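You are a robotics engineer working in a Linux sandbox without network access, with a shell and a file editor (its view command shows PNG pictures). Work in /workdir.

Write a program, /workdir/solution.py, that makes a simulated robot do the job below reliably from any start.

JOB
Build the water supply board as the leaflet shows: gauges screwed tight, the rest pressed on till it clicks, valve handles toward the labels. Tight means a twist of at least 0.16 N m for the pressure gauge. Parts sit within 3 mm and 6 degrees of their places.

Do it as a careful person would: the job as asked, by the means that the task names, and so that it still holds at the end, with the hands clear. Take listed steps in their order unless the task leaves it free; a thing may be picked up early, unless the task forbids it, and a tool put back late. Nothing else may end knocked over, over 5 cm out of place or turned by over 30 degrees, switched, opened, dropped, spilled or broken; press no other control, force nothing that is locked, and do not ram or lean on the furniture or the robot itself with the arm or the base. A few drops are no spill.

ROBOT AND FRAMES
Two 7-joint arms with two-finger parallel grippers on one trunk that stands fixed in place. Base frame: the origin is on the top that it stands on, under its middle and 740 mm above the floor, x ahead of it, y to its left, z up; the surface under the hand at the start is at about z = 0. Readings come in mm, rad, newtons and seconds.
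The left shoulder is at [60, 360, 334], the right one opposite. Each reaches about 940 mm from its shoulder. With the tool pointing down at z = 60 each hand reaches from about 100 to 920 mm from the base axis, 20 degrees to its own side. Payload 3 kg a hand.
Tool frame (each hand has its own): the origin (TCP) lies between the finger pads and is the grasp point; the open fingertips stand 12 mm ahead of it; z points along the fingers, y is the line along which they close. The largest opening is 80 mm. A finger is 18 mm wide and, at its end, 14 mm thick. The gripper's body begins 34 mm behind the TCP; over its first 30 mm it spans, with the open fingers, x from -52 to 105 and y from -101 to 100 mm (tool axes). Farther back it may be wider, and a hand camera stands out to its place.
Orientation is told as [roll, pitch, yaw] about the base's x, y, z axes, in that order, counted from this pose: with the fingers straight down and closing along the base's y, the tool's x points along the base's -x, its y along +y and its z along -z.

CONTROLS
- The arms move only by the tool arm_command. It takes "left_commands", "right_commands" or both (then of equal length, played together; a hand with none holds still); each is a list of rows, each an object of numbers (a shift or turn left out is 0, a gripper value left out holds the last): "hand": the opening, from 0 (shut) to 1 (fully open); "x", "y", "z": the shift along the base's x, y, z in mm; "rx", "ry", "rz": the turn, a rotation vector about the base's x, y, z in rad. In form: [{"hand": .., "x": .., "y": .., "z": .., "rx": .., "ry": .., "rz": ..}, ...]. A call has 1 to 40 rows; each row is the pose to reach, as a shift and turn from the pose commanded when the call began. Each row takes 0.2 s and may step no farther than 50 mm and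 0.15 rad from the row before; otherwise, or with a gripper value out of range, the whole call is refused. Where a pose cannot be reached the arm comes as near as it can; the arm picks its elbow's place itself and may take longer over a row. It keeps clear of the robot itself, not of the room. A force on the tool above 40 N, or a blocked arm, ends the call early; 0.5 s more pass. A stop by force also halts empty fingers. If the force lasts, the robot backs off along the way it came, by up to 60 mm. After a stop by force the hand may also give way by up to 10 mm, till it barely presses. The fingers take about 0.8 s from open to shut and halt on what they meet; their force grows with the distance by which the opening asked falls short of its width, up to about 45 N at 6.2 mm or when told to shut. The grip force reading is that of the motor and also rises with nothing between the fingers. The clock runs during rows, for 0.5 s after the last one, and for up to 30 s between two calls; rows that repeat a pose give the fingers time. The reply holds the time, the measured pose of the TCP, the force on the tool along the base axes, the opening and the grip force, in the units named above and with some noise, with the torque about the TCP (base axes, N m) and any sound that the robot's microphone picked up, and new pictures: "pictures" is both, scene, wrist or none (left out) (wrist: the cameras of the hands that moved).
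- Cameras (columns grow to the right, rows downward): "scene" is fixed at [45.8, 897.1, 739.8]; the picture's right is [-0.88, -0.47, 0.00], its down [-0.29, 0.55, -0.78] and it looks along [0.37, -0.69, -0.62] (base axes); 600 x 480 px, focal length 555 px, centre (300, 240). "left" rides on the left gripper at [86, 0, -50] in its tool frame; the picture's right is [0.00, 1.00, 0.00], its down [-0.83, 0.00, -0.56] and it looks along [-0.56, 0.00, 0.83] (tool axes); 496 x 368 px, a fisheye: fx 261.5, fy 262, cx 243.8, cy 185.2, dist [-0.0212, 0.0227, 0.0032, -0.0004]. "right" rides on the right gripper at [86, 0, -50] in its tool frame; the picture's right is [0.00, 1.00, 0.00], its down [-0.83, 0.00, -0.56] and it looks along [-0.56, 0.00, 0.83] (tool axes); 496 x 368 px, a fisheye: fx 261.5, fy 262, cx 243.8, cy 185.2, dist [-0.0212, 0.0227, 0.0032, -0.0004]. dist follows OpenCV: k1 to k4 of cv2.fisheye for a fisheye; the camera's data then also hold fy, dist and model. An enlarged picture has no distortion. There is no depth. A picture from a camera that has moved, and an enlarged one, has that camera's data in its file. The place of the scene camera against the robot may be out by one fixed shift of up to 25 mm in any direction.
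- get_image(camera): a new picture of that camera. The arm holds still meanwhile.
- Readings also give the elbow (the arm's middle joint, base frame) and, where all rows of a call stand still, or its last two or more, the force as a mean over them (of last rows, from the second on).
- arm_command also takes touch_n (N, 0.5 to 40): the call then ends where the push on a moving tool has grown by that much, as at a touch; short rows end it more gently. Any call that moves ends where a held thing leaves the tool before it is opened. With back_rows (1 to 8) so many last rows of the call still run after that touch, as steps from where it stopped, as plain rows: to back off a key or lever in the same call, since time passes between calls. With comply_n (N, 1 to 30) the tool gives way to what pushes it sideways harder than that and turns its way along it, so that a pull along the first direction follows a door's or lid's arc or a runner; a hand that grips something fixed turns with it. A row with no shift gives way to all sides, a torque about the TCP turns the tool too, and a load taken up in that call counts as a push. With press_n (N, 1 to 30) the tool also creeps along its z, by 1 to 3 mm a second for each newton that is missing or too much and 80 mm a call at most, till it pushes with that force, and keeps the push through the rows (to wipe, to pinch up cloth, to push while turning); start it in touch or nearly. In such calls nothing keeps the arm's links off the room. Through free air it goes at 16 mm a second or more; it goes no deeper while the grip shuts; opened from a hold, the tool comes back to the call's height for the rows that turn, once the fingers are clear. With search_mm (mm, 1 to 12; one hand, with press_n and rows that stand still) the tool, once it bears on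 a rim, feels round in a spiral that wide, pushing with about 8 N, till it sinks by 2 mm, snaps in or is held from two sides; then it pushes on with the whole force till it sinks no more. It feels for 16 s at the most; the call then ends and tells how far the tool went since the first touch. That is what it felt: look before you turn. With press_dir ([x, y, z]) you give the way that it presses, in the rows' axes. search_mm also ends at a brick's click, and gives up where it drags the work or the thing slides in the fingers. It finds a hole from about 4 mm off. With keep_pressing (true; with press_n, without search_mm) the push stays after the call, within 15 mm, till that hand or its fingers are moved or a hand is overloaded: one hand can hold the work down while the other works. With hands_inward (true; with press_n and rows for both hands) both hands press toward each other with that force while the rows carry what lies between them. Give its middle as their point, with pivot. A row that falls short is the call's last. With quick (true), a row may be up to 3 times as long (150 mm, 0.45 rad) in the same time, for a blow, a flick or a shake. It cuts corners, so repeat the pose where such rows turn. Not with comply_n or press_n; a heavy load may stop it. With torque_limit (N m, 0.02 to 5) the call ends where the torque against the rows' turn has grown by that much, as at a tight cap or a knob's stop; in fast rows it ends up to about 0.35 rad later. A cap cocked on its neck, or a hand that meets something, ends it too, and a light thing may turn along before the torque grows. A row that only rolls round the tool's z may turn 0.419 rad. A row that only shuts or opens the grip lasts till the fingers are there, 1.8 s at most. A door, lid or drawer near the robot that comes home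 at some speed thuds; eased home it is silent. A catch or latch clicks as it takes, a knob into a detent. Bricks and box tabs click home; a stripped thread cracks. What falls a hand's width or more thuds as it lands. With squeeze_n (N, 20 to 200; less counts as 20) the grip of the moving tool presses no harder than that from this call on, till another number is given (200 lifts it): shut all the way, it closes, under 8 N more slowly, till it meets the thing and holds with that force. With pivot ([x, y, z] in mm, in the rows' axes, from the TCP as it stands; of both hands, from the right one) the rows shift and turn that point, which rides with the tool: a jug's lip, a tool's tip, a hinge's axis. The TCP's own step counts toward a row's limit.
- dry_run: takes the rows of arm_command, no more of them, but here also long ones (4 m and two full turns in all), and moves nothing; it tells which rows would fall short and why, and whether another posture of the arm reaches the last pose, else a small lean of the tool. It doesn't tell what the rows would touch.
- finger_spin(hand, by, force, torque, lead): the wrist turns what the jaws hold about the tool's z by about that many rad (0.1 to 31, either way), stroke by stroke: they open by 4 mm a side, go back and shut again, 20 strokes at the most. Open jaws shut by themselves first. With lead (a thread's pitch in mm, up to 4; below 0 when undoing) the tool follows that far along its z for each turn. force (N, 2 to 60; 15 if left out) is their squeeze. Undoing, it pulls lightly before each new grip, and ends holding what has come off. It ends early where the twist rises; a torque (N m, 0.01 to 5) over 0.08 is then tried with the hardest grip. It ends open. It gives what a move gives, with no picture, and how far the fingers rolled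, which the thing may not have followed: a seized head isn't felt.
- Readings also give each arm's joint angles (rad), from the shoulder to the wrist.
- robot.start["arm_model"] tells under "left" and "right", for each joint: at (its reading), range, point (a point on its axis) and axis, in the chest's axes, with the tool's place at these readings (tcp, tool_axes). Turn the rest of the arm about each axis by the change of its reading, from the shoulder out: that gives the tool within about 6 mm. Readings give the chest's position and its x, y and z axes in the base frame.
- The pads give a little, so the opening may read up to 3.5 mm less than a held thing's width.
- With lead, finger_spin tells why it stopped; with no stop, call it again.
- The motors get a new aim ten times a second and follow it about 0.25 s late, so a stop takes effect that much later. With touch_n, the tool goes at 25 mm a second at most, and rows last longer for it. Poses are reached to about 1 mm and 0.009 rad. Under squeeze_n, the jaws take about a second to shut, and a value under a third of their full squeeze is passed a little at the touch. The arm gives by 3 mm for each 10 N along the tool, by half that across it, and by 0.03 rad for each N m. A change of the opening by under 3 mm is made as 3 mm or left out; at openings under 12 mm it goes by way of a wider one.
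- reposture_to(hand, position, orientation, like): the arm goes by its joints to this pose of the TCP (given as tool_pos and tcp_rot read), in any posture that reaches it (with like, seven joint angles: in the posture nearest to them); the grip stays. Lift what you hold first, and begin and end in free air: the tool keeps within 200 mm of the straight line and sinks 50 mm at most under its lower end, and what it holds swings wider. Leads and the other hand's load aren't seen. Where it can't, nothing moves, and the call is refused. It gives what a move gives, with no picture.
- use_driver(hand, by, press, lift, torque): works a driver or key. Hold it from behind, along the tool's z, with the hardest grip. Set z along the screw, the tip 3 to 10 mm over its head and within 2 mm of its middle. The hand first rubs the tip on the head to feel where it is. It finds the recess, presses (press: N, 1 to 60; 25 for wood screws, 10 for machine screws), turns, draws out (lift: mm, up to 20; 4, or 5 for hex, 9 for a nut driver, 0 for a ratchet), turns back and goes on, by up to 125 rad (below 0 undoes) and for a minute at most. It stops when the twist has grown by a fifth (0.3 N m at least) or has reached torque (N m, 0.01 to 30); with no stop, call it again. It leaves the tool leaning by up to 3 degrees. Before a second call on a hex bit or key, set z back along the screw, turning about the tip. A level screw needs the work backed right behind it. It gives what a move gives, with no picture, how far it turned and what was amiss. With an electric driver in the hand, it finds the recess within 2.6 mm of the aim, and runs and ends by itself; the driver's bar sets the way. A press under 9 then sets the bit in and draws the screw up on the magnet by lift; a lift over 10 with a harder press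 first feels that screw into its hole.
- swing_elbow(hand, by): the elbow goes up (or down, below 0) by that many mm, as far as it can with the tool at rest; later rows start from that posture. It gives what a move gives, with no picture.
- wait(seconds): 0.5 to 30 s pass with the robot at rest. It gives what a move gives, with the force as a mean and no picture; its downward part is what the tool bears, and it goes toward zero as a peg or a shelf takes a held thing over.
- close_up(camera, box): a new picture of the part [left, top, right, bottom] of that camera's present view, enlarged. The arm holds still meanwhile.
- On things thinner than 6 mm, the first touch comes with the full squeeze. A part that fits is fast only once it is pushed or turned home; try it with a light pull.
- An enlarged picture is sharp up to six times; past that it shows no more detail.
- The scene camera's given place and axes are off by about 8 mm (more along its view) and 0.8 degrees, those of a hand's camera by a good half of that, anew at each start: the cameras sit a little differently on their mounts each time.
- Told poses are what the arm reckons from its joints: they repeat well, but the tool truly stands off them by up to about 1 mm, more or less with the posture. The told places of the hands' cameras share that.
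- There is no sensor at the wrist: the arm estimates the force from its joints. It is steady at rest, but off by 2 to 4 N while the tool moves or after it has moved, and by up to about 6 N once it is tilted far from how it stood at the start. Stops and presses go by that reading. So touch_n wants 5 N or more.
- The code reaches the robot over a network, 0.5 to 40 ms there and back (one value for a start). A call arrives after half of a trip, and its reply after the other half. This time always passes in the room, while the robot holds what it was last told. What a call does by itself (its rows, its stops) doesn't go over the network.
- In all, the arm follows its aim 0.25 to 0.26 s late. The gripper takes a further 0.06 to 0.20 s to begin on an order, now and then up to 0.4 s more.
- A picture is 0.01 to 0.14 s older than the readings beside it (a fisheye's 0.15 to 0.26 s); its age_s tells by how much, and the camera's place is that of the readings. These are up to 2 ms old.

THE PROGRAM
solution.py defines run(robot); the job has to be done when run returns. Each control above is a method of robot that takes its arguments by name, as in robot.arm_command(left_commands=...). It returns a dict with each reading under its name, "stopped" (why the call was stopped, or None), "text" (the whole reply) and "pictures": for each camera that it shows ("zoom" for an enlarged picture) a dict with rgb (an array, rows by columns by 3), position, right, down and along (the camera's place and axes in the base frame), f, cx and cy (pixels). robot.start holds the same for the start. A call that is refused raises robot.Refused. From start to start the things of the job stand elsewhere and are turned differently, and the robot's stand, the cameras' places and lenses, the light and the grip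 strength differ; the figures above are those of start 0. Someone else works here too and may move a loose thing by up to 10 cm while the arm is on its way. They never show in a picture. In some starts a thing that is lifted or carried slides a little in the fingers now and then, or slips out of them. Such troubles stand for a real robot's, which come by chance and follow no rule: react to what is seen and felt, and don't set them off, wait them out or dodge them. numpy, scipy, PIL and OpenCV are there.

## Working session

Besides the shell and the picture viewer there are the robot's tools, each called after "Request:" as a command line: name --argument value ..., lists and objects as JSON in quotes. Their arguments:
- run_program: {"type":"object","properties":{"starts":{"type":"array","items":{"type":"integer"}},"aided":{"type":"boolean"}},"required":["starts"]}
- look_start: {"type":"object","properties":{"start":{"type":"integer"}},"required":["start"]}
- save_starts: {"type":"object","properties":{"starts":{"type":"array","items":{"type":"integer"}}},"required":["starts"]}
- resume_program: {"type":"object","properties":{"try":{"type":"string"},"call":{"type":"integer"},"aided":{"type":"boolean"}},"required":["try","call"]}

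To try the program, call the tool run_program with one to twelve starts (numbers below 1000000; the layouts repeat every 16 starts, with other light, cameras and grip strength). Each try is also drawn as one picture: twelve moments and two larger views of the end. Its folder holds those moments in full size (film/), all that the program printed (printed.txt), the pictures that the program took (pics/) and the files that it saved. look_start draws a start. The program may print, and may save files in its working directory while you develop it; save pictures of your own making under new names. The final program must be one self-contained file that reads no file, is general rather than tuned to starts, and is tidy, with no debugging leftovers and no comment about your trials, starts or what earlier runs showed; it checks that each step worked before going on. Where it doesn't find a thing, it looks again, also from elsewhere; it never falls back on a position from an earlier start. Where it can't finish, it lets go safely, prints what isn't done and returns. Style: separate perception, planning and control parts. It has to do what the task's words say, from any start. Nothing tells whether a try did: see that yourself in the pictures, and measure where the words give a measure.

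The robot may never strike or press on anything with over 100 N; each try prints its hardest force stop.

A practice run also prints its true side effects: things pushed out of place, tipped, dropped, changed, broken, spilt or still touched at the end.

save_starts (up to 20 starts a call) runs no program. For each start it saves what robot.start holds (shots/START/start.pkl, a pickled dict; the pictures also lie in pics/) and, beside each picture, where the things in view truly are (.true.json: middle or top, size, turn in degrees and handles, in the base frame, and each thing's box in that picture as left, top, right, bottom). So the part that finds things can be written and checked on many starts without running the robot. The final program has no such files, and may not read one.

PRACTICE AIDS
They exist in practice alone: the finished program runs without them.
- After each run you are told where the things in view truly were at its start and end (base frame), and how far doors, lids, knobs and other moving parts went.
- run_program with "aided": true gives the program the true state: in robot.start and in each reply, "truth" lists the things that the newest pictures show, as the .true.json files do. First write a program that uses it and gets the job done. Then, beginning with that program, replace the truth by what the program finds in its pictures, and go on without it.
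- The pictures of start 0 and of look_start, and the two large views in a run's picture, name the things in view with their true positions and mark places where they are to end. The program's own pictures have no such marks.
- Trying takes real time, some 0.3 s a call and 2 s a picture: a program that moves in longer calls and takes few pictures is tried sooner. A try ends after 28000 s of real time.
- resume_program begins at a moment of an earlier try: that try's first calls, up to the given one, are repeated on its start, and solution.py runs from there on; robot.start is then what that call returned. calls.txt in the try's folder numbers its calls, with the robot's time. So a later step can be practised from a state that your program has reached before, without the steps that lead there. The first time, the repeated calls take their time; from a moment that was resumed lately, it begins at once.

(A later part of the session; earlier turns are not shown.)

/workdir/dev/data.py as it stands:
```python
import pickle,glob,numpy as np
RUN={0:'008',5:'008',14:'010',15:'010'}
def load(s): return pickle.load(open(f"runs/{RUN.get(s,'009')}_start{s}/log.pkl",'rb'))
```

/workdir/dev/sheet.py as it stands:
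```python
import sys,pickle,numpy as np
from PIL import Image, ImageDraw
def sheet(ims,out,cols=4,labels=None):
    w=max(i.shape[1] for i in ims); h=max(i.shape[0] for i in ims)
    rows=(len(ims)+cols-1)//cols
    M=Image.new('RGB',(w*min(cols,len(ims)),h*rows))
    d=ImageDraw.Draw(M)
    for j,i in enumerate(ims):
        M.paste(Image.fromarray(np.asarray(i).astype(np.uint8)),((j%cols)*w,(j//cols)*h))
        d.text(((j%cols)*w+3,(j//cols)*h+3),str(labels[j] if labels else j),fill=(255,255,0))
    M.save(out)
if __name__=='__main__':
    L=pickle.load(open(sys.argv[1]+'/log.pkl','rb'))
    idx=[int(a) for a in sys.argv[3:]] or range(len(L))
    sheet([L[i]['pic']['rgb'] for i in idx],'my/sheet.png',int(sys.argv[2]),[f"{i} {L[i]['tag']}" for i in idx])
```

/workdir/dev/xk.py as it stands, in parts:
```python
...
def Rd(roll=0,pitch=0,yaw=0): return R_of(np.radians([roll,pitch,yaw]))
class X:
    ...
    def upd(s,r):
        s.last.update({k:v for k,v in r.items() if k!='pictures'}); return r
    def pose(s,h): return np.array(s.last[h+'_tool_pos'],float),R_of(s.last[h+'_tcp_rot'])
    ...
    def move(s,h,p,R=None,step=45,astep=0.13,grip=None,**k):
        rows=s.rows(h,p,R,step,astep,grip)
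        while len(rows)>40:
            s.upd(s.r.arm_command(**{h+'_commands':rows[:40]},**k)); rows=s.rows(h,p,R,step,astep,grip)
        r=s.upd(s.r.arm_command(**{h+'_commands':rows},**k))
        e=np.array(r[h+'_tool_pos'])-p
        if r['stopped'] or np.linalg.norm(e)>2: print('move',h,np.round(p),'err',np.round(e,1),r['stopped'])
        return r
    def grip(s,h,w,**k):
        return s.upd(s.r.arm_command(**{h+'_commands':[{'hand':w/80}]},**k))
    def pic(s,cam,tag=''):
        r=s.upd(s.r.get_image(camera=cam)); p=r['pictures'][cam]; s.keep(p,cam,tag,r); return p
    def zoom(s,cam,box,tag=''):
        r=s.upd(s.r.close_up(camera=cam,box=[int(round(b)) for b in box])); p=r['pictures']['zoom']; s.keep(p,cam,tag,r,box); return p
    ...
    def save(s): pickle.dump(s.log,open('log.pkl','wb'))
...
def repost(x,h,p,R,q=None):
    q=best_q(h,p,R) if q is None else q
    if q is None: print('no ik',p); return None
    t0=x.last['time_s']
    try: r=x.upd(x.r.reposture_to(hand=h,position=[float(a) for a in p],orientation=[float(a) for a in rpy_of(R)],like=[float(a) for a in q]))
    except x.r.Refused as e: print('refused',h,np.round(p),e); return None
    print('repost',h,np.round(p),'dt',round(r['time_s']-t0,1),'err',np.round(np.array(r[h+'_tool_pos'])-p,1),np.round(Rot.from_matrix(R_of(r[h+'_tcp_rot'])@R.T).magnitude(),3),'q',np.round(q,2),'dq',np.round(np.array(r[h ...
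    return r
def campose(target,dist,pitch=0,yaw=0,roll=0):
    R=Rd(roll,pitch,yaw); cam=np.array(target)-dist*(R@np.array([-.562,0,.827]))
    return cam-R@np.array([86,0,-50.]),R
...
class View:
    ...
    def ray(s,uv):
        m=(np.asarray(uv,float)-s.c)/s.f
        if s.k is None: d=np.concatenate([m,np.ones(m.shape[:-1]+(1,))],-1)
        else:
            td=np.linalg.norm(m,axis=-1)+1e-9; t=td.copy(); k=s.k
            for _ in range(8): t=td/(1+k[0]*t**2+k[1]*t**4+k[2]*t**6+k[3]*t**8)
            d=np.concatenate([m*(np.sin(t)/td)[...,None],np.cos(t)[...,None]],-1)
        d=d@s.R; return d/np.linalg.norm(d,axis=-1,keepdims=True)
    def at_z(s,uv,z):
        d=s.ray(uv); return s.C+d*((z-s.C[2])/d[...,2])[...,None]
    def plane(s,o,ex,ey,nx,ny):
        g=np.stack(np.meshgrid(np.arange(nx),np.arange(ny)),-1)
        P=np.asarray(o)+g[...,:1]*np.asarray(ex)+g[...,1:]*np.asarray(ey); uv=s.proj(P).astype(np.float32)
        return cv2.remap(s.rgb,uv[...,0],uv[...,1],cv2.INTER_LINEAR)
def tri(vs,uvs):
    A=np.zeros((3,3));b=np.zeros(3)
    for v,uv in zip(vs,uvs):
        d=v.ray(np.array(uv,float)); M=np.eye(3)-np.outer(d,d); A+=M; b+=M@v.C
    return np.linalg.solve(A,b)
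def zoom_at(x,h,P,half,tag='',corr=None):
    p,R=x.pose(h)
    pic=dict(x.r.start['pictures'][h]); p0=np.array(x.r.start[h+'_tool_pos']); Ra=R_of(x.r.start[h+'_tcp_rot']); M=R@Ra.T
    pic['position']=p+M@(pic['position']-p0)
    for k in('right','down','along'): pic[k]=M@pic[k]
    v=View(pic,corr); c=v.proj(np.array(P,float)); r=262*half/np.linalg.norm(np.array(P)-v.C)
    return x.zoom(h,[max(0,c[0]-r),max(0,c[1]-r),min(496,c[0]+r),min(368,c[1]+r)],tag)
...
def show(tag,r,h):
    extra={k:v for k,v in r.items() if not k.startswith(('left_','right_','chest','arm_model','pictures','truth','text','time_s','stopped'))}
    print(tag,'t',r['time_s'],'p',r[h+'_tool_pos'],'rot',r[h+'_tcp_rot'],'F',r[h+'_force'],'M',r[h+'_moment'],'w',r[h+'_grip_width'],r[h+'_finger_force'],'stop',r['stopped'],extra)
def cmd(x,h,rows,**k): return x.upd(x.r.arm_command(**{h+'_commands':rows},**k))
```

View /workdir/my/sheet.png

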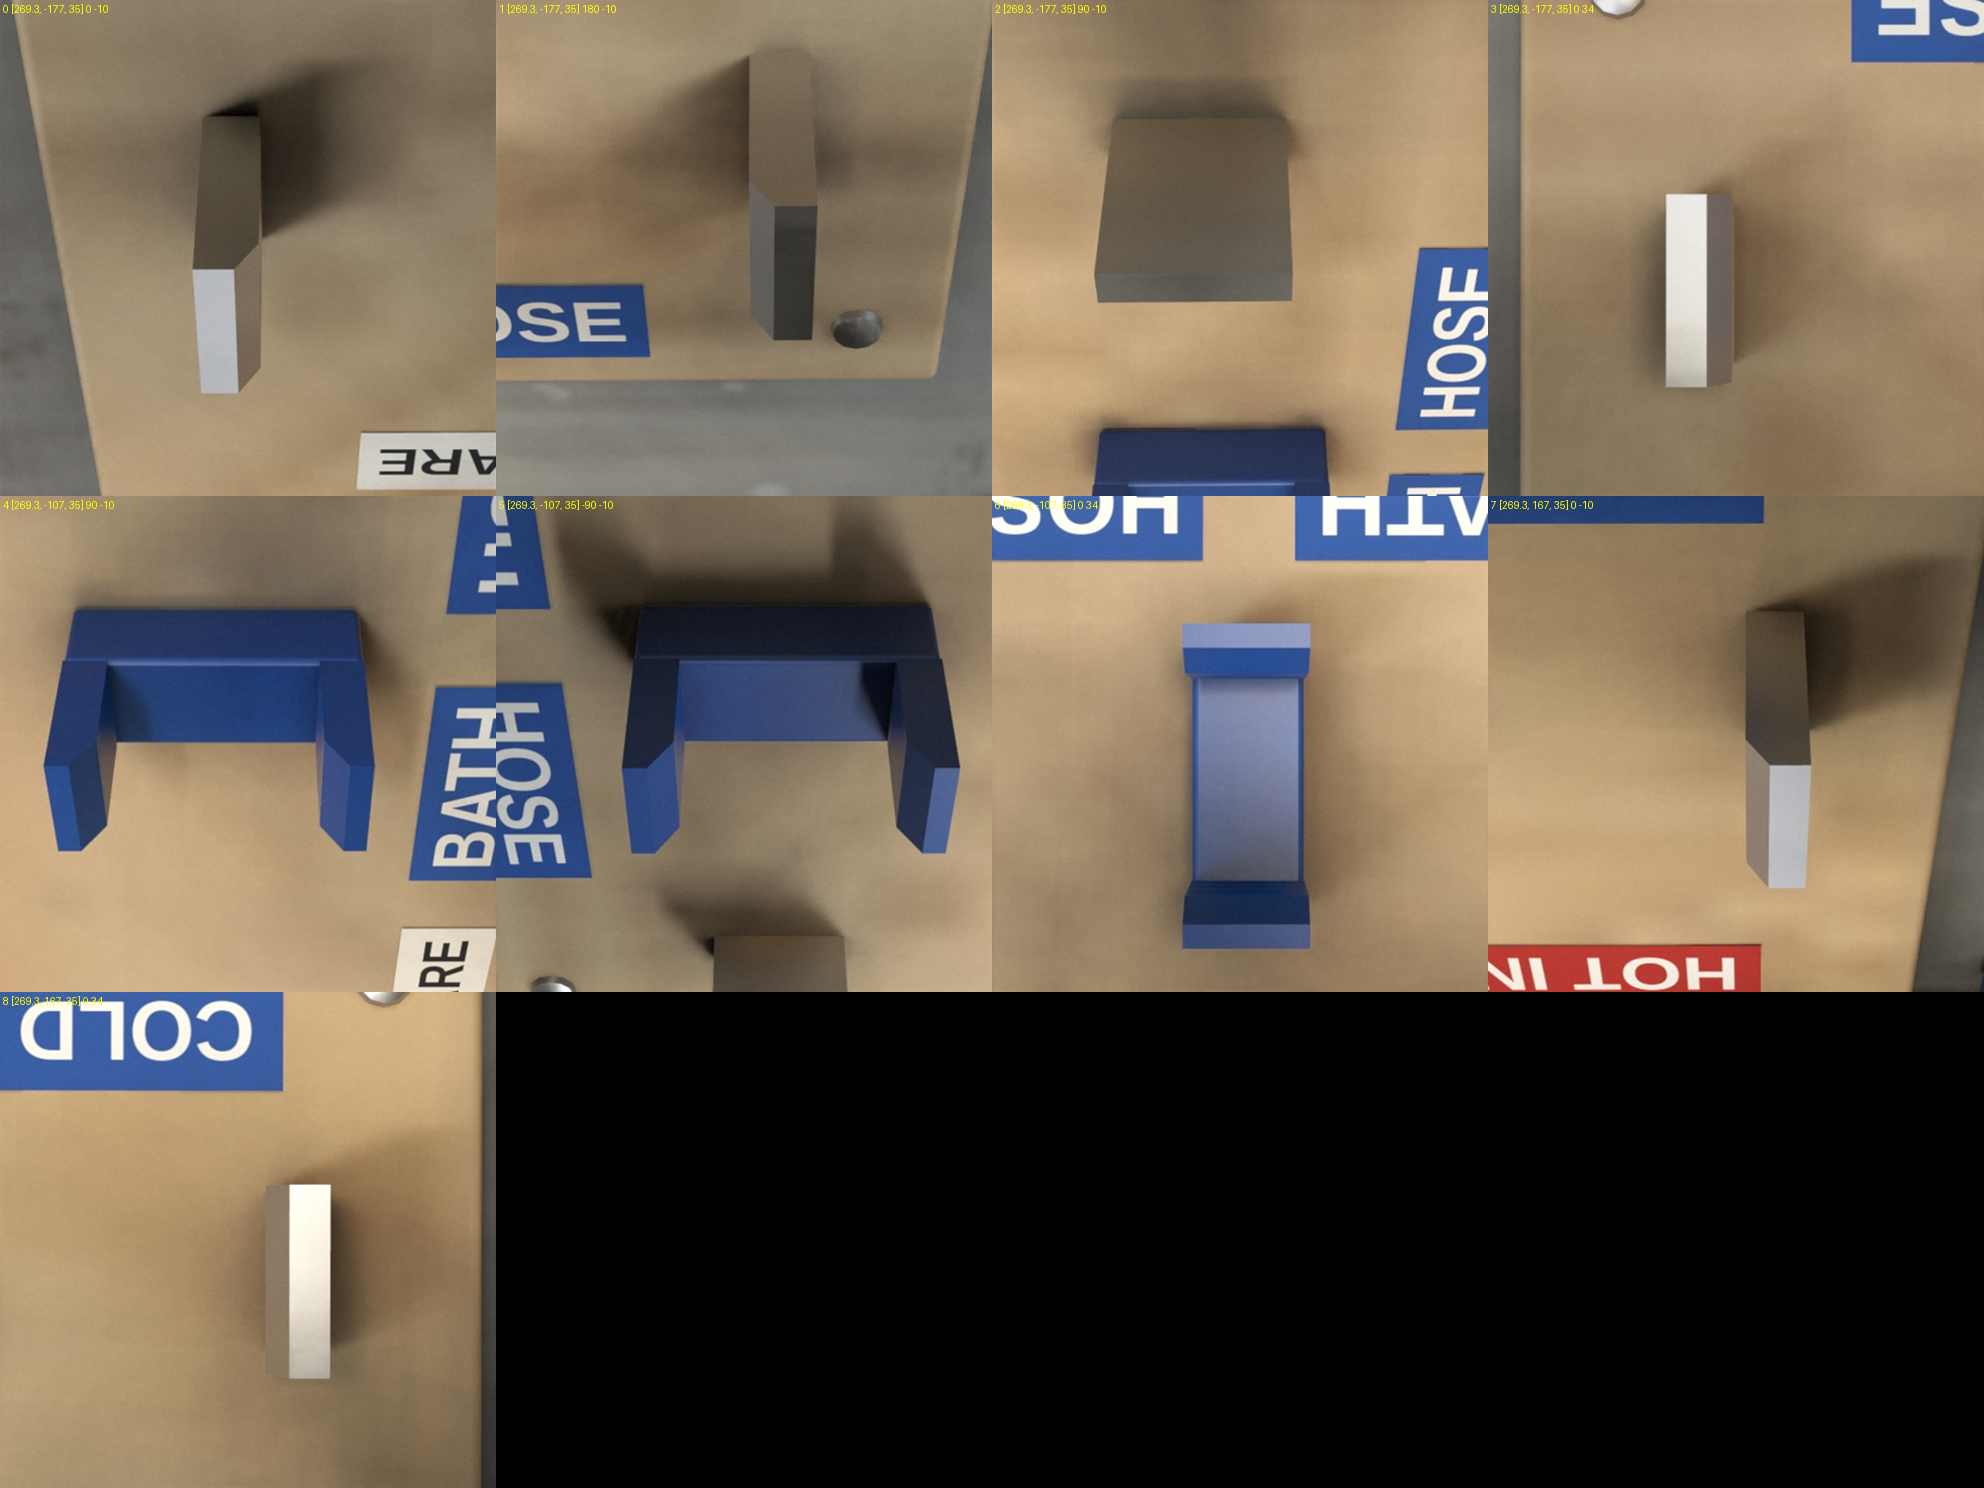

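```bash
cd /workdir; cat > my/t.py <<'EOF'
exec(open('dev/xk.py').read())
np.set_printoptions(precision=1,suppress=True)
L=pickle.load(open('runs/015_start7/log.pkl','rb')); cal=pickle.load(open('runs/005_start7/cal.pkl','rb'))
V=[View(e['pic'],cal['right']) for e in L]
B=np.array([329.3,-4.9,0]); Rb=Rot.from_euler('z',np.radians(.15)).as_matrix()
def t(name,*obs):
    P=tri([V[i] for i,_,_ in obs],[(u%496,v%496) for _,u,v in obs]); print(name,(P-B)@Rb)
t('plate top outer near',(0,193,269),(1,811,340),(3,1666,194))
t('plate top inner near',(0,234,269),(1,774,340),(3,1707,194))
t('plate top inner far',(0,238,393),(1,774,206),(3,1707,387))
t('plate cham near',(0,261,241),(1,751,316))
t('plate+ top inner near',(7,1770,765),(8,290,1186))
t('plate+ top outer near',(7,1811,765),(8,330,1186))
t('clip top outer far -y',(4,44,766),(5,946,853),(6,1183,948))
t('clip top inner far -y',(4,68,766),(5,925,853),(6,1183,924))
t('clip top inner near -y',(4,351,766),(5,655,853),(6,1183,648))
t('clip top inner near +y',(4,344,850),(5,649,768),(6,1310,648))
t('clip cham far -y',(4,99,739),(5,896,828))
t('clip cham near -y',(4,323,739),(5,680,828))
t('clip floor far -y',(4,107,664),(5,887,740))
t('clip floor near -y',(4,320,664),(5,685,740))
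EOF
python3 my/t.py
```

```text
plate top outer near [ -66.8 -180.3   44.8]
plate top inner near [ -66.8 -175.3   44.8]
plate top inner far [ -42.6 -175.3   44.9]
plate cham near [ -66.8 -171.8   40.2]
plate+ top inner near [-66.1 176.4  45.1]
plate+ top outer near [-66.1 181.5  45.1]
clip top outer far -y [ -34.2 -109.9   46.7]
clip top inner far -y [ -37.1 -109.9   46.7]
clip top inner near -y [ -72.  -110.1   46.7]
clip top inner near +y [-71.9 -94.1  46.6]
clip cham far -y [ -40.2 -110.6   42.3]
clip cham near -y [ -68.7 -110.8   42.2]
clip floor far -y [ -39.9 -109.6   26.5]
clip floor near -y [ -68.8 -109.8   26.5]
```

```bash
cd /workdir; cat > my/t.py <<'EOF'
import sys; sys.path.insert(0,'dev')
exec(open('dev/xk.py').read())
from data import load
from sheet import sheet
L=load(7); cal=pickle.load(open('runs/005_start7/cal.pkl','rb'))
B=np.array([329.3,-4.9,0]); Rb=Rot.from_euler('z',np.radians(.15)).as_matrix()
print([(i,e['cam'],e['tag'],e['pic']['rgb'].shape[0]) for i,e in enumerate(L) if e['tag']=='cal'])
ims=[]
for e,z in [(e,z) for e in [e for e in L if e['tag']=='cal' and e['cam']=='right'][:2] for z in (18,46.7)]:
    v=View(e['pic'],cal['right']); S=2.2
    im=v.plane(B+Rb@[130,220,z],-Rb[:,1]/S,-Rb[:,0]/S,968,572)
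    for y in range(-200,201,20):
        cv2.putText(im,str(y),(int((220-y)*S)-10,12),0,.35,(0,0,0))
        for x_ in range(-120,121,10): cv2.circle(im,(int(round((220-y)*S)),int(round((130-x_)*S))),1,(0,255,0),-1)
    for x_ in range(-120,121,20): cv2.putText(im,str(x_),(0,int((130-x_)*S)+3),0,.35,(0,0,0))
    ims.append(im)
sheet(ims,'my/sheet.png',2)
EOF
python3 my/t.py
```

```text
[(1, 'left', 'cal', 368), (2, 'left', 'cal', 496), (3, 'left', 'cal', 368), (4, 'left', 'cal', 496), (5, 'left', 'cal', 368), (6, 'left', 'cal', 496), (7, 'left', 'cal', 368), (8, 'left', 'cal', 496), (9, 'left', 'cal', 368), (10, 'left', 'cal', 496), (56, 'right', 'cal', 368), (57, 'right', 'cal', 496), (58, 'right', 'cal', 368), (59, 'right', 'cal', 496), (60, 'right', 'cal', 368), (61, 'right', 'cal', 496), (62, 'right', 'cal', 368), (63, 'right', 'cal', 496), (64, 'right', 'cal', 368), (65, 'right', 'cal', 496)]
```

View /workdir/my/sheet.png

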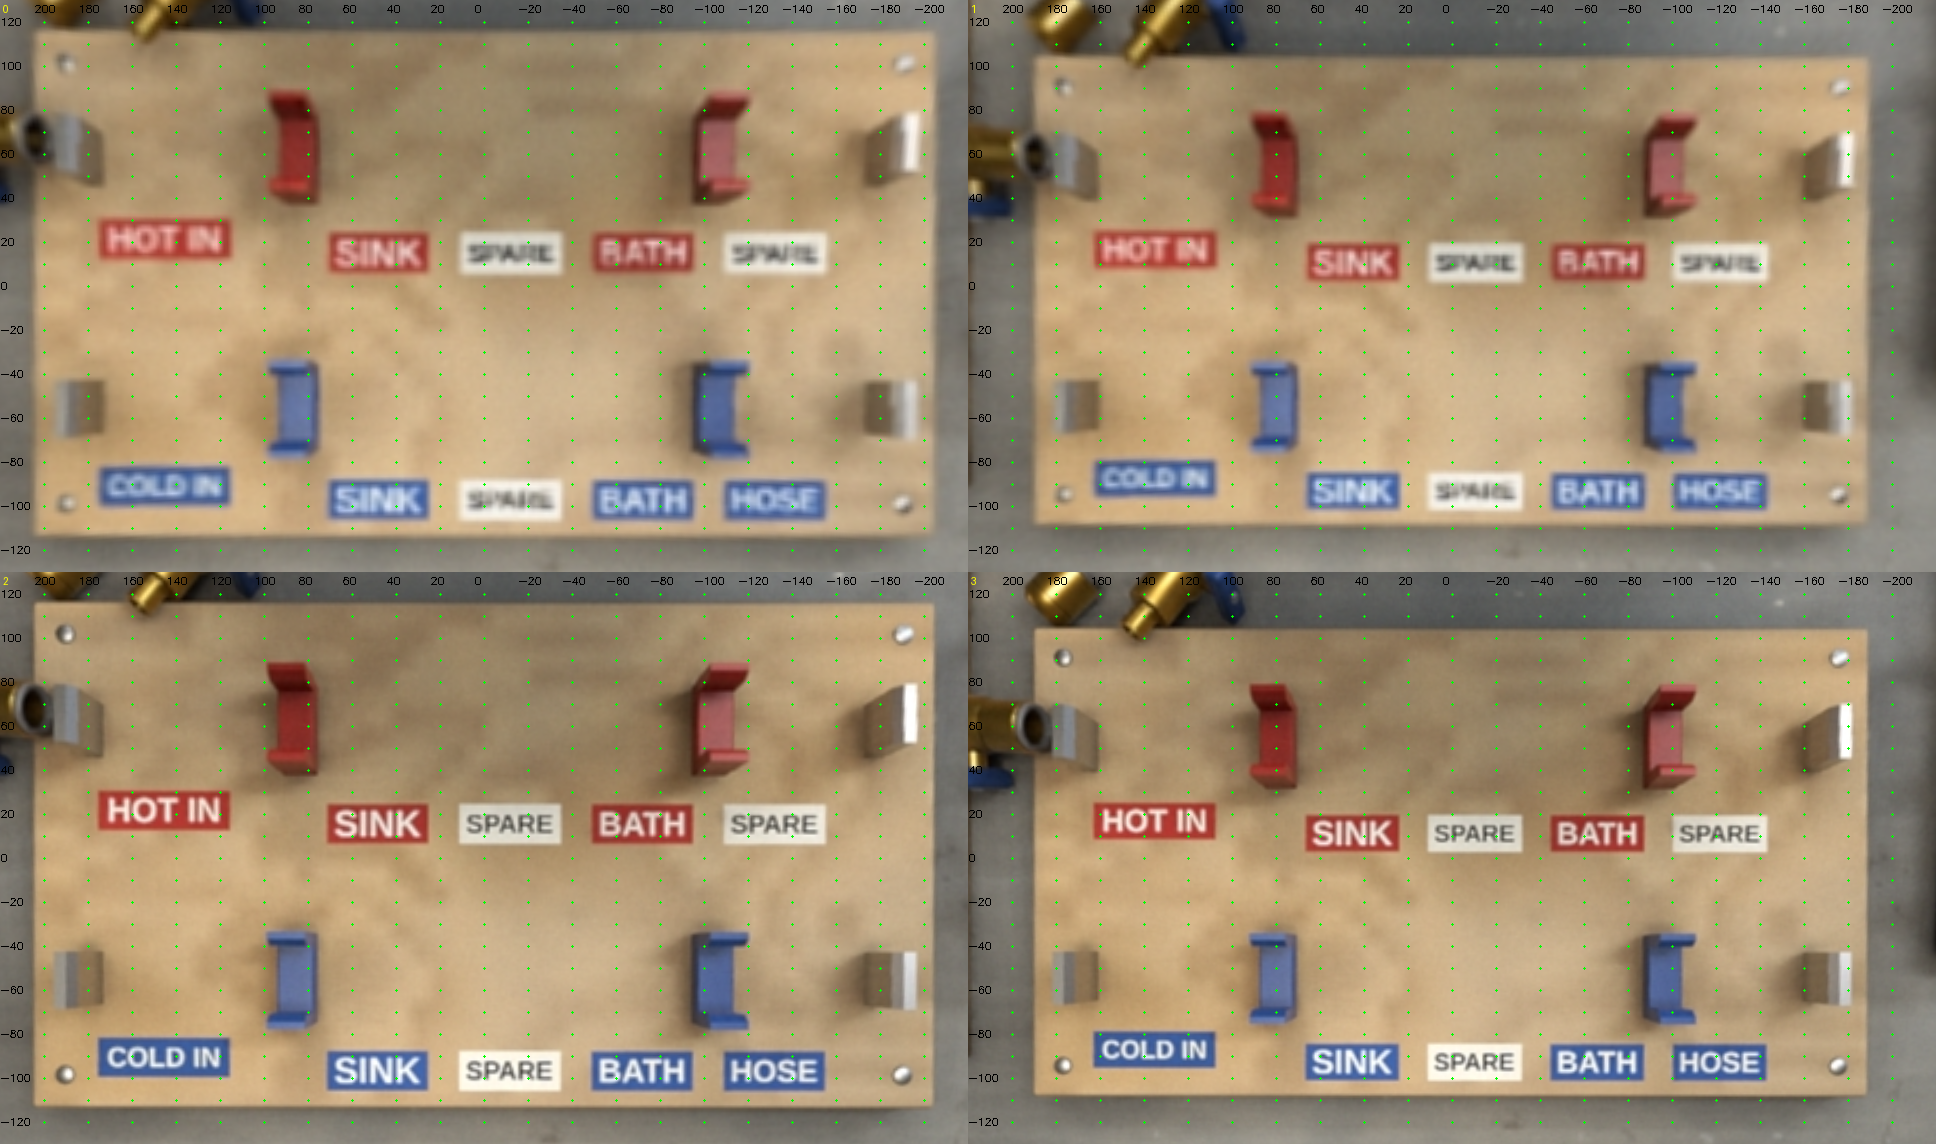

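```bash
cd /workdir; python3 - <<'EOF'
s=open('dev/x_view.py').read()
s=s.replace("""extra={k:v for k,v in r.items() if not k.startswith(('left_','right_','chest','arm_model','pictures','truth','text','time_s','stopped'))}""","""extra={k:v for k,v in r.items() if not k.startswith(('left_','right_','chest','arm_model','pictures','truth','text','time_s','stopped','right joints','left joints','stops so'))}""").replace("'stop',r['stopped']","'stop',r['stopped'] and r['stopped'][:150]")
s+='''def tru(x,key):
    r=x.r.get_image(camera='scene'); print([(t['name'],t['centre'],t['yaw'],t['tilt']) for t in r['truth'] if key in t['name']])
'''
open('dev/x_view.py','w').write(s)
EOF
cat dev/x_base.py dev/x_kin.py dev/x_view.py > dev/xk.py
cat > dev/x8.py <<'EOF'
def run(robot):
    x=X(robot); h='right'
    for hh,m in(('left',1),('right',-1)):
        p,R=x.pose(hh); x.move(hh,[min(p[0],480),p[1],420],R)
    repost(x,'left',np.array([330,640,420.]),Rd(0,0,45))
    for c,yaw,tyaw,bx in (((454,-276),176,-94,387),):
        e=np.array([np.cos(np.radians(yaw)),np.sin(np.radians(yaw)),0]); g=np.r_[c,50]+12*e
        repost(x,h,g+[0,0,120],Rd(0,0,tyaw)); x.grip(h,36)
        x.move(h,g,Rd(0,0,tyaw)); r=x.grip(h,0); show('grip',r,h)
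        r=x.move(h,g+[0,0,130],step=25); x.move(h,[380,-200,180],Rd(0,0,tyaw)); x.move(h,[380,-200,180],Rd(0,0,0))
        r=x.move(h,[bx,-17,180],Rd(0,0,0.15)); r=x.move(h,[bx,-17,110],Rd(0,0,0.15)); show('above',r,h); tru(x,'hot w')
        r=cmd(x,h,[{'z':-5.*i} for i in range(1,11)],touch_n=8); show('touch',r,h); x.pic(h,'touch'); tru(x,'hot w')
        for f in (10,20,30):
            r=cmd(x,h,[{}]*10,press_n=f); show('press',r,h)
        r=cmd(x,h,[{'z':-1.*i} for i in range(1,12)]); show('push',r,h); x.pic(h,'pressed')
        r=x.grip(h,36); show('open',r,h); p,R=x.pose(h); x.move(h,p+[0,0,120],R); tru(x,'hot w')
    repost(x,'right',np.array([330,-640,420.]),Rd(0,0,-45))
    x.save()
EOF
cat dev/xk.py dev/x8.py > solution.py
```

```text
(no output)
```

Request:
run_program --starts '[7]' --aided true

```text
start 7: the program ran to its end; ended at 35 s after 25 calls; force stops 1, the hardest at 43 N; side effects: none; picture: runs/016_start7/film.png
truly, at the start (base frame, mm): cold water header middle [318.0, -410.0, 32.0], turned 10.0 degrees; hot water header middle [454.0, -276.0, 32.0], turned 176.0 degrees; pressure gauge middle [396.0, 520.0, 22.0], turned -10.0 degrees; pressure gauge middle [374.0, 306.0, 31.0], turned -8.0 degrees; cold ball valve middle [402.0, 368.0, 25.0], turned 0.0 degrees; cold ball valve middle [467.0, 121.0, 19.0], turned -8.0 degrees; cold ball valve middle [387.0, 229.0, 23.0], turned 130.0 degrees; hot ball valve middle [146.0, 242.0, 15.0], turned 145.0 degrees; hot ball valve middle [558.0, 251.0, 15.0], turned 107.0 degrees; brass end stop middle [466.0, 188.0, 12.0], turned -46.0 degrees; brass end stop middle [289.0, 525.0, 12.0], turned -78.0 degrees; brass end stop middle [104.0, 202.0, 12.0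], turned -112.0 degrees; leaflet middle [639.0, -5.0, 193.0], turned -90.0 degrees; fitting pegboard middle [365.0, 340.0, 10.0], turned -90.0 degrees; leaflet middle [991.0, -225.0, 233.0], turned 90.0 degrees
truly, at the end (base frame, mm): cold water header middle [318.0, -410.0, 32.0], turned 10.0 degrees; hot water header middle [386.0, -5.0, 62.0], turned -90.0 degrees; pressure gauge middle [396.0, 520.0, 22.0], turned -10.0 degrees; pressure gauge middle [374.0, 306.0, 31.0], turned -8.0 degrees; cold ball valve middle [402.0, 368.0, 25.0], turned 0.0 degrees; cold ball valve middle [467.0, 121.0, 19.0], turned -8.0 degrees; cold ball valve middle [387.0, 229.0, 23.0], turned 130.0 degrees; hot ball valve middle [146.0, 242.0, 15.0], turned 145.0 degrees; hot ball valve middle [558.0, 251.0, 15.0], turned 107.0 degrees; brass end stop middle [466.0, 188.0, 12.0], turned -46.0 degrees; brass end stop middle [289.0, 525.0, 12.0], turned -78.0 degrees; brass end stop middle [104.0, 202.0, 12.0], turned -112.0 degrees
repost left [330. 640. 420.] dt 2.4 err [-0.2  0.2  0.1] 0.006 q [-0.86 -0.54  0.04  2.37  0.02  1.31 -0.04] dq [-0.02  0.    0.01 -0.    0.01  0.   -0.01] None
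repost right [ 442. -275.  170.] dt 2.7 err [-0.  -0.1  0.1] 0.004 q [-0.17 -0.18  0.42  2.75  0.13  0.56  1.76] dq [ 0.06  0.   -0.07  0.   -0.02 -0.01  0.01] None
grip t 10.9 p [442.3, -275.3, 49.7] rot [-0.002, 0.0, -1.641] F [-1.9, 0.0, 0.4] M [0.12, -0.56, -0.12] w 15.8 38.8 stop None {}
above t 19.3 p [387.3, -17.5, 110.2] rot [0.0, -0.002, 0.004] F [-1.3, 0.9, -4.5] M [-0.21, 0.0, -0.02] w 15.8 39.3 stop None {}
[('hot water header', [388.0, -6.0, 92.0], -89.0, 0)]
touch t 21.1 p [387.8, -17.1, 89.5] rot [-0.011, 0.002, 0.003] F [0.6, 2.9, -3.7] M [-0.25, 0.2, 0.08] w 15.8 38.6 stop stopped in row 6 (right hand): the force on the tool changed by as much as was asked; the commanded pose now lies on the row's line, as far along as t {}
[('hot water header', [388.0, -5.0, 72.0], -90.0, 1)]
press t 23.6 p [386.0, -17.2, 81.0] rot [0.0, -0.007, 0.005] F [-6.7, 0.8, 3.3] M [-0.2, -0.32, 0.03] w 15.8 39.0 stop None {}
press t 26.1 p [386.0, -16.8, 80.9] rot [0.0, -0.003, 0.007] F [-8.5, 0.4, 11.2] M [0.28, 0.14, -0.08] w 15.8 39.3 stop None {}
press t 28.6 p [385.6, -17.1, 79.8] rot [0.0, -0.003, 0.009] F [-14.2, -5.1, 23.5] M [-0.14, 0.02, -0.19] w 15.8 38.9 stop None {'heard': 'snap'}
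push t 30.2 p [385.6, -17.1, 79.8] rot [0.0, -0.005, 0.009] F [-1.2, -0.3, -2.0] M [0.28, 0.06, -0.05] w 15.8 38.9 stop stopped in row 6 (right hand): the force on the tool passed its limit at 43 N (the readings are from after the stop); the commanded pose is now the me {}
open t 31.2 p [385.6, -17.0, 79.9] rot [0.0, -0.005, 0.009] F [0.1, 1.0, 1.5] M [0.1, 0.1, -0.09] w 35.9 0.0 stop None {}
[('hot water header', [386.0, -5.0, 62.0], -90.0, 0)]
repost right [ 330. -640.  420.] dt 2.9 err [-0.3 -0.1  0.3] 0.004 q [-0.86 -0.54  0.04  2.37  0.02  1.31 -0.04] dq [-0.02  0.    0.01 -0.    0.01  0.   -0.01] None
```

```bash
cd /workdir; cat runs/016_start7/calls.txt | tail -8 | cut -c1-150; cat > dev/x9.py <<'EOF'
def run(robot):
    x=X(robot); h='right'
    cal=pickle.load(open('/workdir/runs/005_start7/cal.pkl','rb'))
    for tgt,yaw,pit,d in (([386,-107,45],40,-25,200),([386,-177,45],0,-25,200),([386,-107,45],0,-25,200),([386,117,70],0,-25,200),([386,117,70],0,34,200),([386,43,75],0,-25,200)):
        p,R=campose(np.array(tgt,float),d,pit,yaw)
        if repost(x,h,p+[0,0,60],R) is None: continue
        x.move(h,p,R); zoom_at(x,h,tgt,36,f'{tgt} {yaw} {pit}',cal[h]); x.move(h,p+[0,0,60],R)
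    x.save()
EOF
cat dev/xk.py dev/x9.py > solution.py
```

```text
18 26.1 s arm_command
19 28.6 s arm_command
20 30.2 s arm_command
21 30.2 s get_image
22 31.2 s arm_command
23 32.3 s arm_command
24 32.3 s get_image
25 35.2 s reposture_to
```

Request:
resume_program --try "016_start7" --call 25 --aided true

```text
start 7: the program crashed; ended at 41 s after 2 calls; force stops 1, the hardest at 43 N; side effects: none; picture: runs/017_start7/film.png
truly, at the start (base frame, mm): cold water header middle [318.0, -410.0, 32.0], turned 10.0 degrees; hot water header middle [454.0, -276.0, 32.0], turned 176.0 degrees; pressure gauge middle [396.0, 520.0, 22.0], turned -10.0 degrees; pressure gauge middle [374.0, 306.0, 31.0], turned -8.0 degrees; cold ball valve middle [402.0, 368.0, 25.0], turned 0.0 degrees; cold ball valve middle [467.0, 121.0, 19.0], turned -8.0 degrees; cold ball valve middle [387.0, 229.0, 23.0], turned 130.0 degrees; hot ball valve middle [146.0, 242.0, 15.0], turned 145.0 degrees; hot ball valve middle [558.0, 251.0, 15.0], turned 107.0 degrees; brass end stop middle [466.0, 188.0, 12.0], turned -46.0 degrees; brass end stop middle [289.0, 525.0, 12.0], turned -78.0 degrees; brass end stop middle [104.0, 202.0, 12.0], turned -112.0 degrees; leaflet middle [639.0, -5.0, 193.0], turned -90.0 degrees; fitting pegboard middle [365.0, 340.0, 10.0], turned -90.0 degrees; leaflet middle [991.0, -225.0, 233.0], turned 90.0 degrees
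truly, at the end (base frame, mm): cold water header middle [318.0, -410.0, 32.0], turned 10.0 degrees; hot water header middle [386.0, -5.0, 62.0], turned -90.0 degrees; pressure gauge middle [396.0, 520.0, 22.0], turned -10.0 degrees; pressure gauge middle [374.0, 306.0, 31.0], turned -8.0 degrees; cold ball valve middle [402.0, 368.0, 25.0], turned 0.0 degrees; cold ball valve middle [467.0, 121.0, 19.0], turned -8.0 degrees; cold ball valve middle [387.0, 229.0, 23.0], turned 130.0 degrees; hot ball valve middle [146.0, 242.0, 15.0], turned 145.0 degrees; hot ball valve middle [558.0, 251.0, 15.0], turned 107.0 degrees; brass end stop middle [466.0, 188.0, 12.0], turned -46.0 degrees; brass end stop middle [289.0, 525.0, 12.0], turned -78.0 degrees; brass end stop middle [104.0, 202.0, 12.0], turned -112.0 degrees; leaflet middle [639.0, -5.0, 193.0], turned -90.0 degrees
repost right [ 330. -154.  198.] dt 4.8 err [-0.1  0.1 -0.3] 0.007 q [ 1.52 -0.31 -0.61  2.73  2.27 -0.34 -2.16] dq [-0.01 -0.    0.01  0.01 -0.02  0.01  0.02] None
Traceback (most recent call last):
  File "solution.py", line 157, in run
    x.move(h,p,R); zoom_at(x,h,tgt,36,f'{tgt} {yaw} {pit}',cal[h]); x.move(h,p+[0,0,60],R)
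                   ~~~~~~~^^^^^^^^^^^^^^^^^^^^^^^^^^^^^^^^^^^^^^^^
  File "solution.py", line 132, in zoom_at
    pic=dict(x.r.start['pictures'][h]); p0=np.array(x.r.start[h+'_tool_pos']); Ra=R_of(x.r.start[h+'_tcp_rot']); M=R@Ra.T
             ~~~~~~~~~~~~~~~~~~~~~^^^
KeyError: 'right'
```

```bash
cd /workdir; python3 - <<'EOF'
s=open('dev/x_view.py').read()
a=s.index("    pic=dict(x.r.start"); b=s.index("    v=View(pic,corr)")
s=s[:a]+"    pic=dict(rgb=None,position=p+R@[86,0,-50.],right=R[:,1],down=R@[-.827,0,-.562],along=R@[-.562,0,.827],f=262,cx=244,cy=185,model='fisheye',dist=[-0.0212,0.0227,0.0032,-0.0004])\n"+s[b:]
open('dev/x_view.py','w').write(s)
EOF
cat dev/x_base.py dev/x_kin.py dev/x_view.py > dev/xk.py; cat dev/xk.py dev/x9.py > solution.py
```

```text
(no output)
```

Request:
resume_program --try "016_start7" --call 25 --aided true

```text
start 7: the program ran to its end; ended at 66 s after 24 calls; force stops 0; side effects: none; picture: runs/018_start7/film.png
truly, at the start (base frame, mm): cold water header middle [318.0, -410.0, 32.0], turned 10.0 degrees; hot water header middle [454.0, -276.0, 32.0], turned 176.0 degrees; pressure gauge middle [396.0, 520.0, 22.0], turned -10.0 degrees; pressure gauge middle [374.0, 306.0, 31.0], turned -8.0 degrees; cold ball valve middle [402.0, 368.0, 25.0], turned 0.0 degrees; cold ball valve middle [467.0, 121.0, 19.0], turned -8.0 degrees; cold ball valve middle [387.0, 229.0, 23.0], turned 130.0 degrees; hot ball valve middle [146.0, 242.0, 15.0], turned 145.0 degrees; hot ball valve middle [558.0, 251.0, 15.0], turned 107.0 degrees; brass end stop middle [466.0, 188.0, 12.0], turned -46.0 degrees; brass end stop middle [289.0, 525.0, 12.0], turned -78.0 degrees; brass end stop middle [104.0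, 202.0, 12.0], turned -112.0 degrees; leaflet middle [639.0, -5.0, 193.0], turned -90.0 degrees; fitting pegboard middle [365.0, 340.0, 10.0], turned -90.0 degrees; leaflet middle [991.0, -225.0, 233.0], turned 90.0 degrees
truly, at the end (base frame, mm): cold water header middle [318.0, -410.0, 32.0], turned 10.0 degrees; hot water header middle [386.0, -5.0, 62.0], turned -90.0 degrees; pressure gauge middle [396.0, 520.0, 22.0], turned -10.0 degrees; pressure gauge middle [374.0, 306.0, 31.0], turned -8.0 degrees; cold ball valve middle [402.0, 368.0, 25.0], turned 0.0 degrees; cold ball valve middle [467.0, 121.0, 19.0], turned -8.0 degrees; cold ball valve middle [387.0, 229.0, 23.0], turned 130.0 degrees; hot ball valve middle [146.0, 242.0, 15.0], turned 145.0 degrees; hot ball valve middle [558.0, 251.0, 15.0], turned 107.0 degrees; brass end stop middle [466.0, 188.0, 12.0], turned -46.0 degrees; brass end stop middle [289.0, 525.0, 12.0], turned -78.0 degrees; brass end stop middle [104.0, 202.0, 12.0], turned -112.0 degrees; leaflet middle [639.0, -5.0, 193.0], turned -90.0 degrees; fitting pegboard middle [365.0, 340.0, 10.0], turned -90.0 degrees
repost right [ 330. -154.  198.] dt 4.8 err [-0.1  0.1 -0.3] 0.007 q [ 1.52 -0.31 -0.61  2.73  2.27 -0.34 -2.16] dq [-0.01 -0.    0.01  0.01 -0.02  0.01  0.02] None
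repost right [ 313. -177.  198.] dt 2.5 err [ 0.3  0.2 -0.4] 0.0 q [ 0.58 -0.17  0.46  2.72  2.41 -0.46 -1.45] dq [ 0.03  0.   -0.03  0.   -0.01 -0.    0.01] None
repost right [ 313. -107.  198.] dt 5.3 err [-0.2 -0.3  0.4] 0.005 q [ 1.15 -0.43 -0.39  2.93 -1.06  0.53  1.68] dq [-0.06  0.01  0.06  0.01  0.03 -0.02 -0.02] None
repost right [313. 117. 223.] dt 1.8 err [-0.2  0.2 -0.1] 0.007 q [ 0.96  0.08  0.19  2.32 -0.69  0.68  1.68] dq [ 0.1   0.   -0.1  -0.    0.02  0.   -0.01] None
repost right [429. 117. 240.] dt 2.2 err [0.3 0.3 0.7] 0.003 q [0.76 0.51 0.02 1.58 0.4  1.5  0.67] dq [-0.02 -0.    0.03  0.   -0.01 -0.    0.  ] None
repost right [313.  43. 228.] dt 2.3 err [0.1 0.2 0.5] 0.003 q [ 0.77 -0.12  0.31  2.55 -0.66  0.59  1.61] dq [ 0.05  0.   -0.04 -0.   -0.01  0.    0.01] None
```

```bash
cd /workdir; python3 dev/sheet.py $(ls -d runs/018*) 3
```

```text
(no output)
```

View /workdir/my/sheet.png

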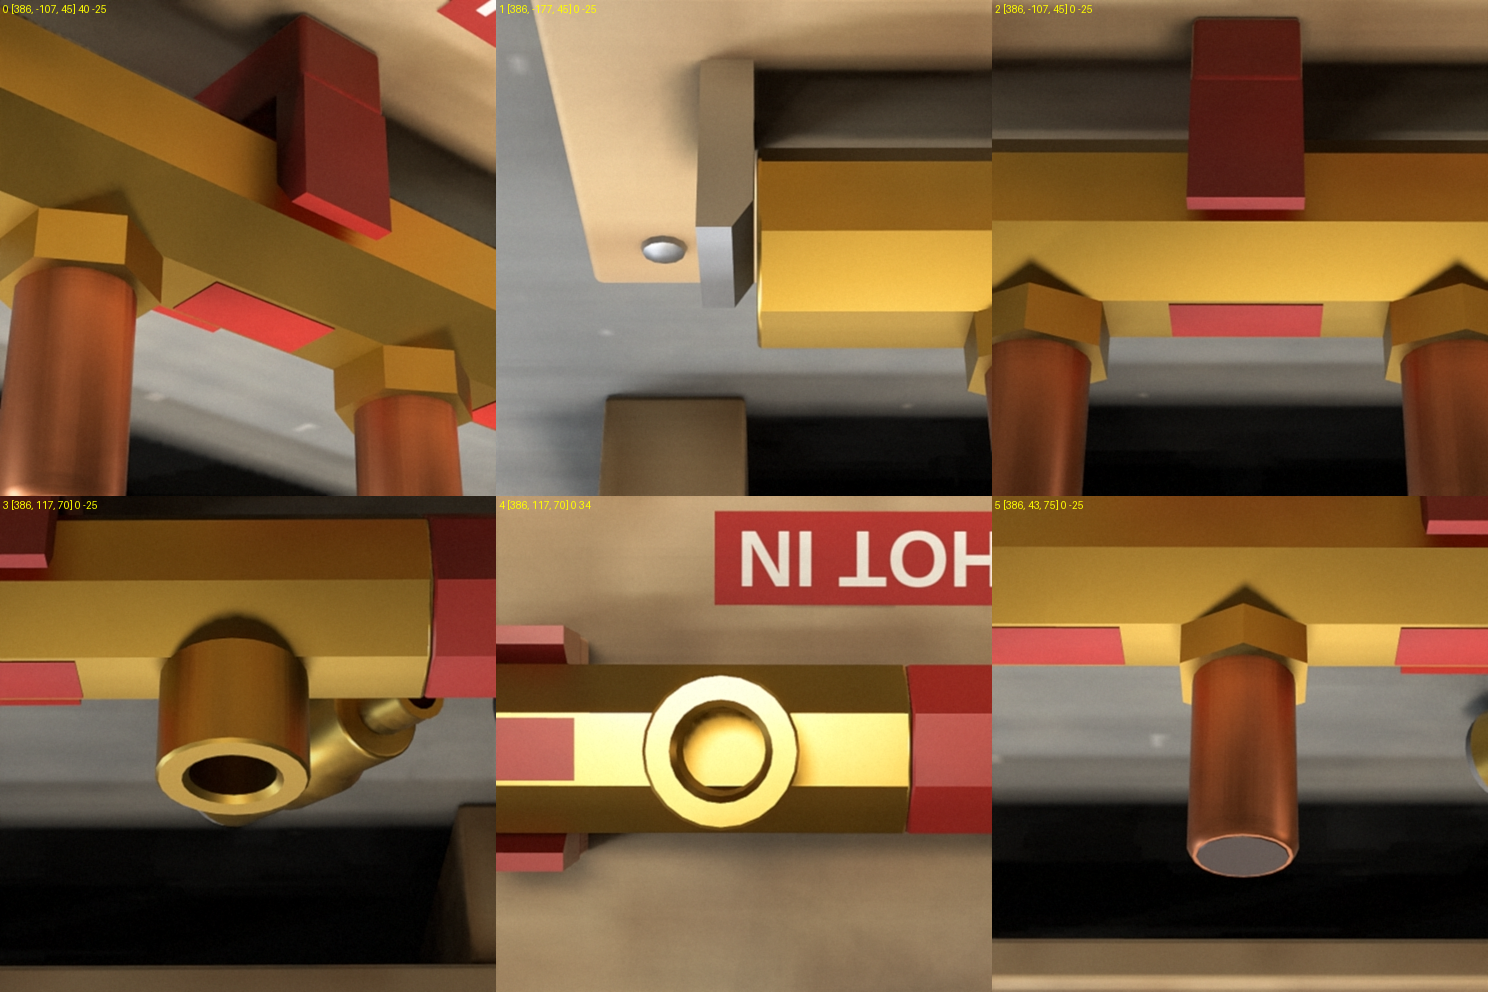

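```bash
cd /workdir; cat > my/t.py <<'EOF'
exec(open('dev/xk.py').read())
np.set_printoptions(precision=1,suppress=True)
L=pickle.load(open('runs/018_start7/log.pkl','rb')); cal=pickle.load(open('runs/005_start7/cal.pkl','rb'))
V=[View(e['pic'],cal['right']) for e in L]
def t(name,*obs):
    P=tri([V[i] for i,_,_ in obs],[(u%496,v%496) for _,u,v in obs]); print(name,P)
t('port top',(3,233,776),(4,721,751))
def atx(i,u,v,X):
    d=V[i].ray(np.array([u%496,v%496.])); return V[i].C+d*(X-V[i].C[0])/d[0]
print('stub top',atx(5,1243,855,386))
for n,v in (('clip foot',17),('clip base top',78),('clip top',198)): print(n,atx(2,1246,v,386-20.3))
for n,v,X in (('oct low',153,372),('oct up',221,372),('oct top',301,380.2)): print(n,atx(2,1246,v,X))
for n,v,X in (('plate foot',60,374),('plate top',226,374)): print(n,atx(1,715,v,X))
print(atx(3,158,776,386),atx(3,310,776,386),atx(3,178,776,386),atx(3,288,776,386),atx(3,189,776,386),atx(3,277,776,386))
print(atx(5,1187,850,386),atx(5,1299,850,386),atx(5,1196,855,386),atx(5,1290,855,386))
print('nut',atx(5,1245,603,386-10.5),atx(5,1245,636,386-10.5),atx(5,1180,640,381),atx(5,1308,640,381))
print('red end',atx(3,430,580,372),V[4].at_z(np.array([574-496,250.]),58))
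print('stripe',atx(2,1169,304,381),atx(2,1323,304,381))
EOF
python3 my/t.py
```

```text
port top [387.6 114.   74.3]
stub top [386.   43.2  92.9]
clip foot [ 365.7 -106.5   16.8]
clip base top [ 365.7 -106.4   28.2]
clip top [ 365.7 -106.2   48.6]
oct low [ 372.  -106.4   36.9]
oct up [ 372.  -106.3   48.3]
oct top [ 380.2 -106.3   56.6]
plate foot [ 374.  -181.7   18.6]
plate top [ 374.  -181.1   48. ]
[386.  103.5  75.1] [386.  125.8  75.2] [386.  106.4  75.1] [386.  122.6  75.2] [386.  108.   75.1] [386.  121.   75.1]
[386.   35.3  92.1] [386.   51.2  92. ] [386.   36.6  92.9] [386.   49.9  92.8]
nut [375.5  43.2  56.5] [375.5  43.3  62.5] [381.   33.4  59.5] [381.   52.8  59.4]
red end [372.  143.7  49.8] [387.3  89.6  58. ]
stripe [ 381.  -117.2   56.7] [381.  -95.3  56.6]
```

```bash
cd /workdir; cat > dev/x10.py <<'EOF'
def run(robot):
    x=X(robot); h='left'
    g=np.array([396,520,35.])
    repost(x,h,g+[0,0,120],Rd(0,0,0)); x.move(h,g,Rd(0,0,0)); r=x.grip(h,0); show('grip',r,h)
    r=x.move(h,g+[0,0,150],step=25); x.pic(h,'held'); x.zoom(h,[120,150,368,368],'held')
    P=np.array([386,115,76.+35]); x.move(h,P+[0,0,60]); r=x.move(h,P+[0,0,8]); show('above',r,h); tru(x,'gauge'); x.pic(h,'above'); x.zoom(h,[120,100,368,368],'above')
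    r=cmd(x,h,[{'z':-2.*i} for i in range(1,16)],touch_n=6); show('touch',r,h); tru(x,'gauge')
    r=cmd(x,h,[{}]*8,press_n=8); show('press',r,h); tru(x,'gauge')
    for i in range(4):
        r=x.upd(robot.finger_spin(hand=h,by=6.3,force=20,torque=0.25,lead=1.4)); show('spin',r,h); tru(x,'gauge')
    x.pic(h,'spun'); x.save()
EOF
cat dev/xk.py dev/x10.py > solution.py
```

```text
(no output)
```

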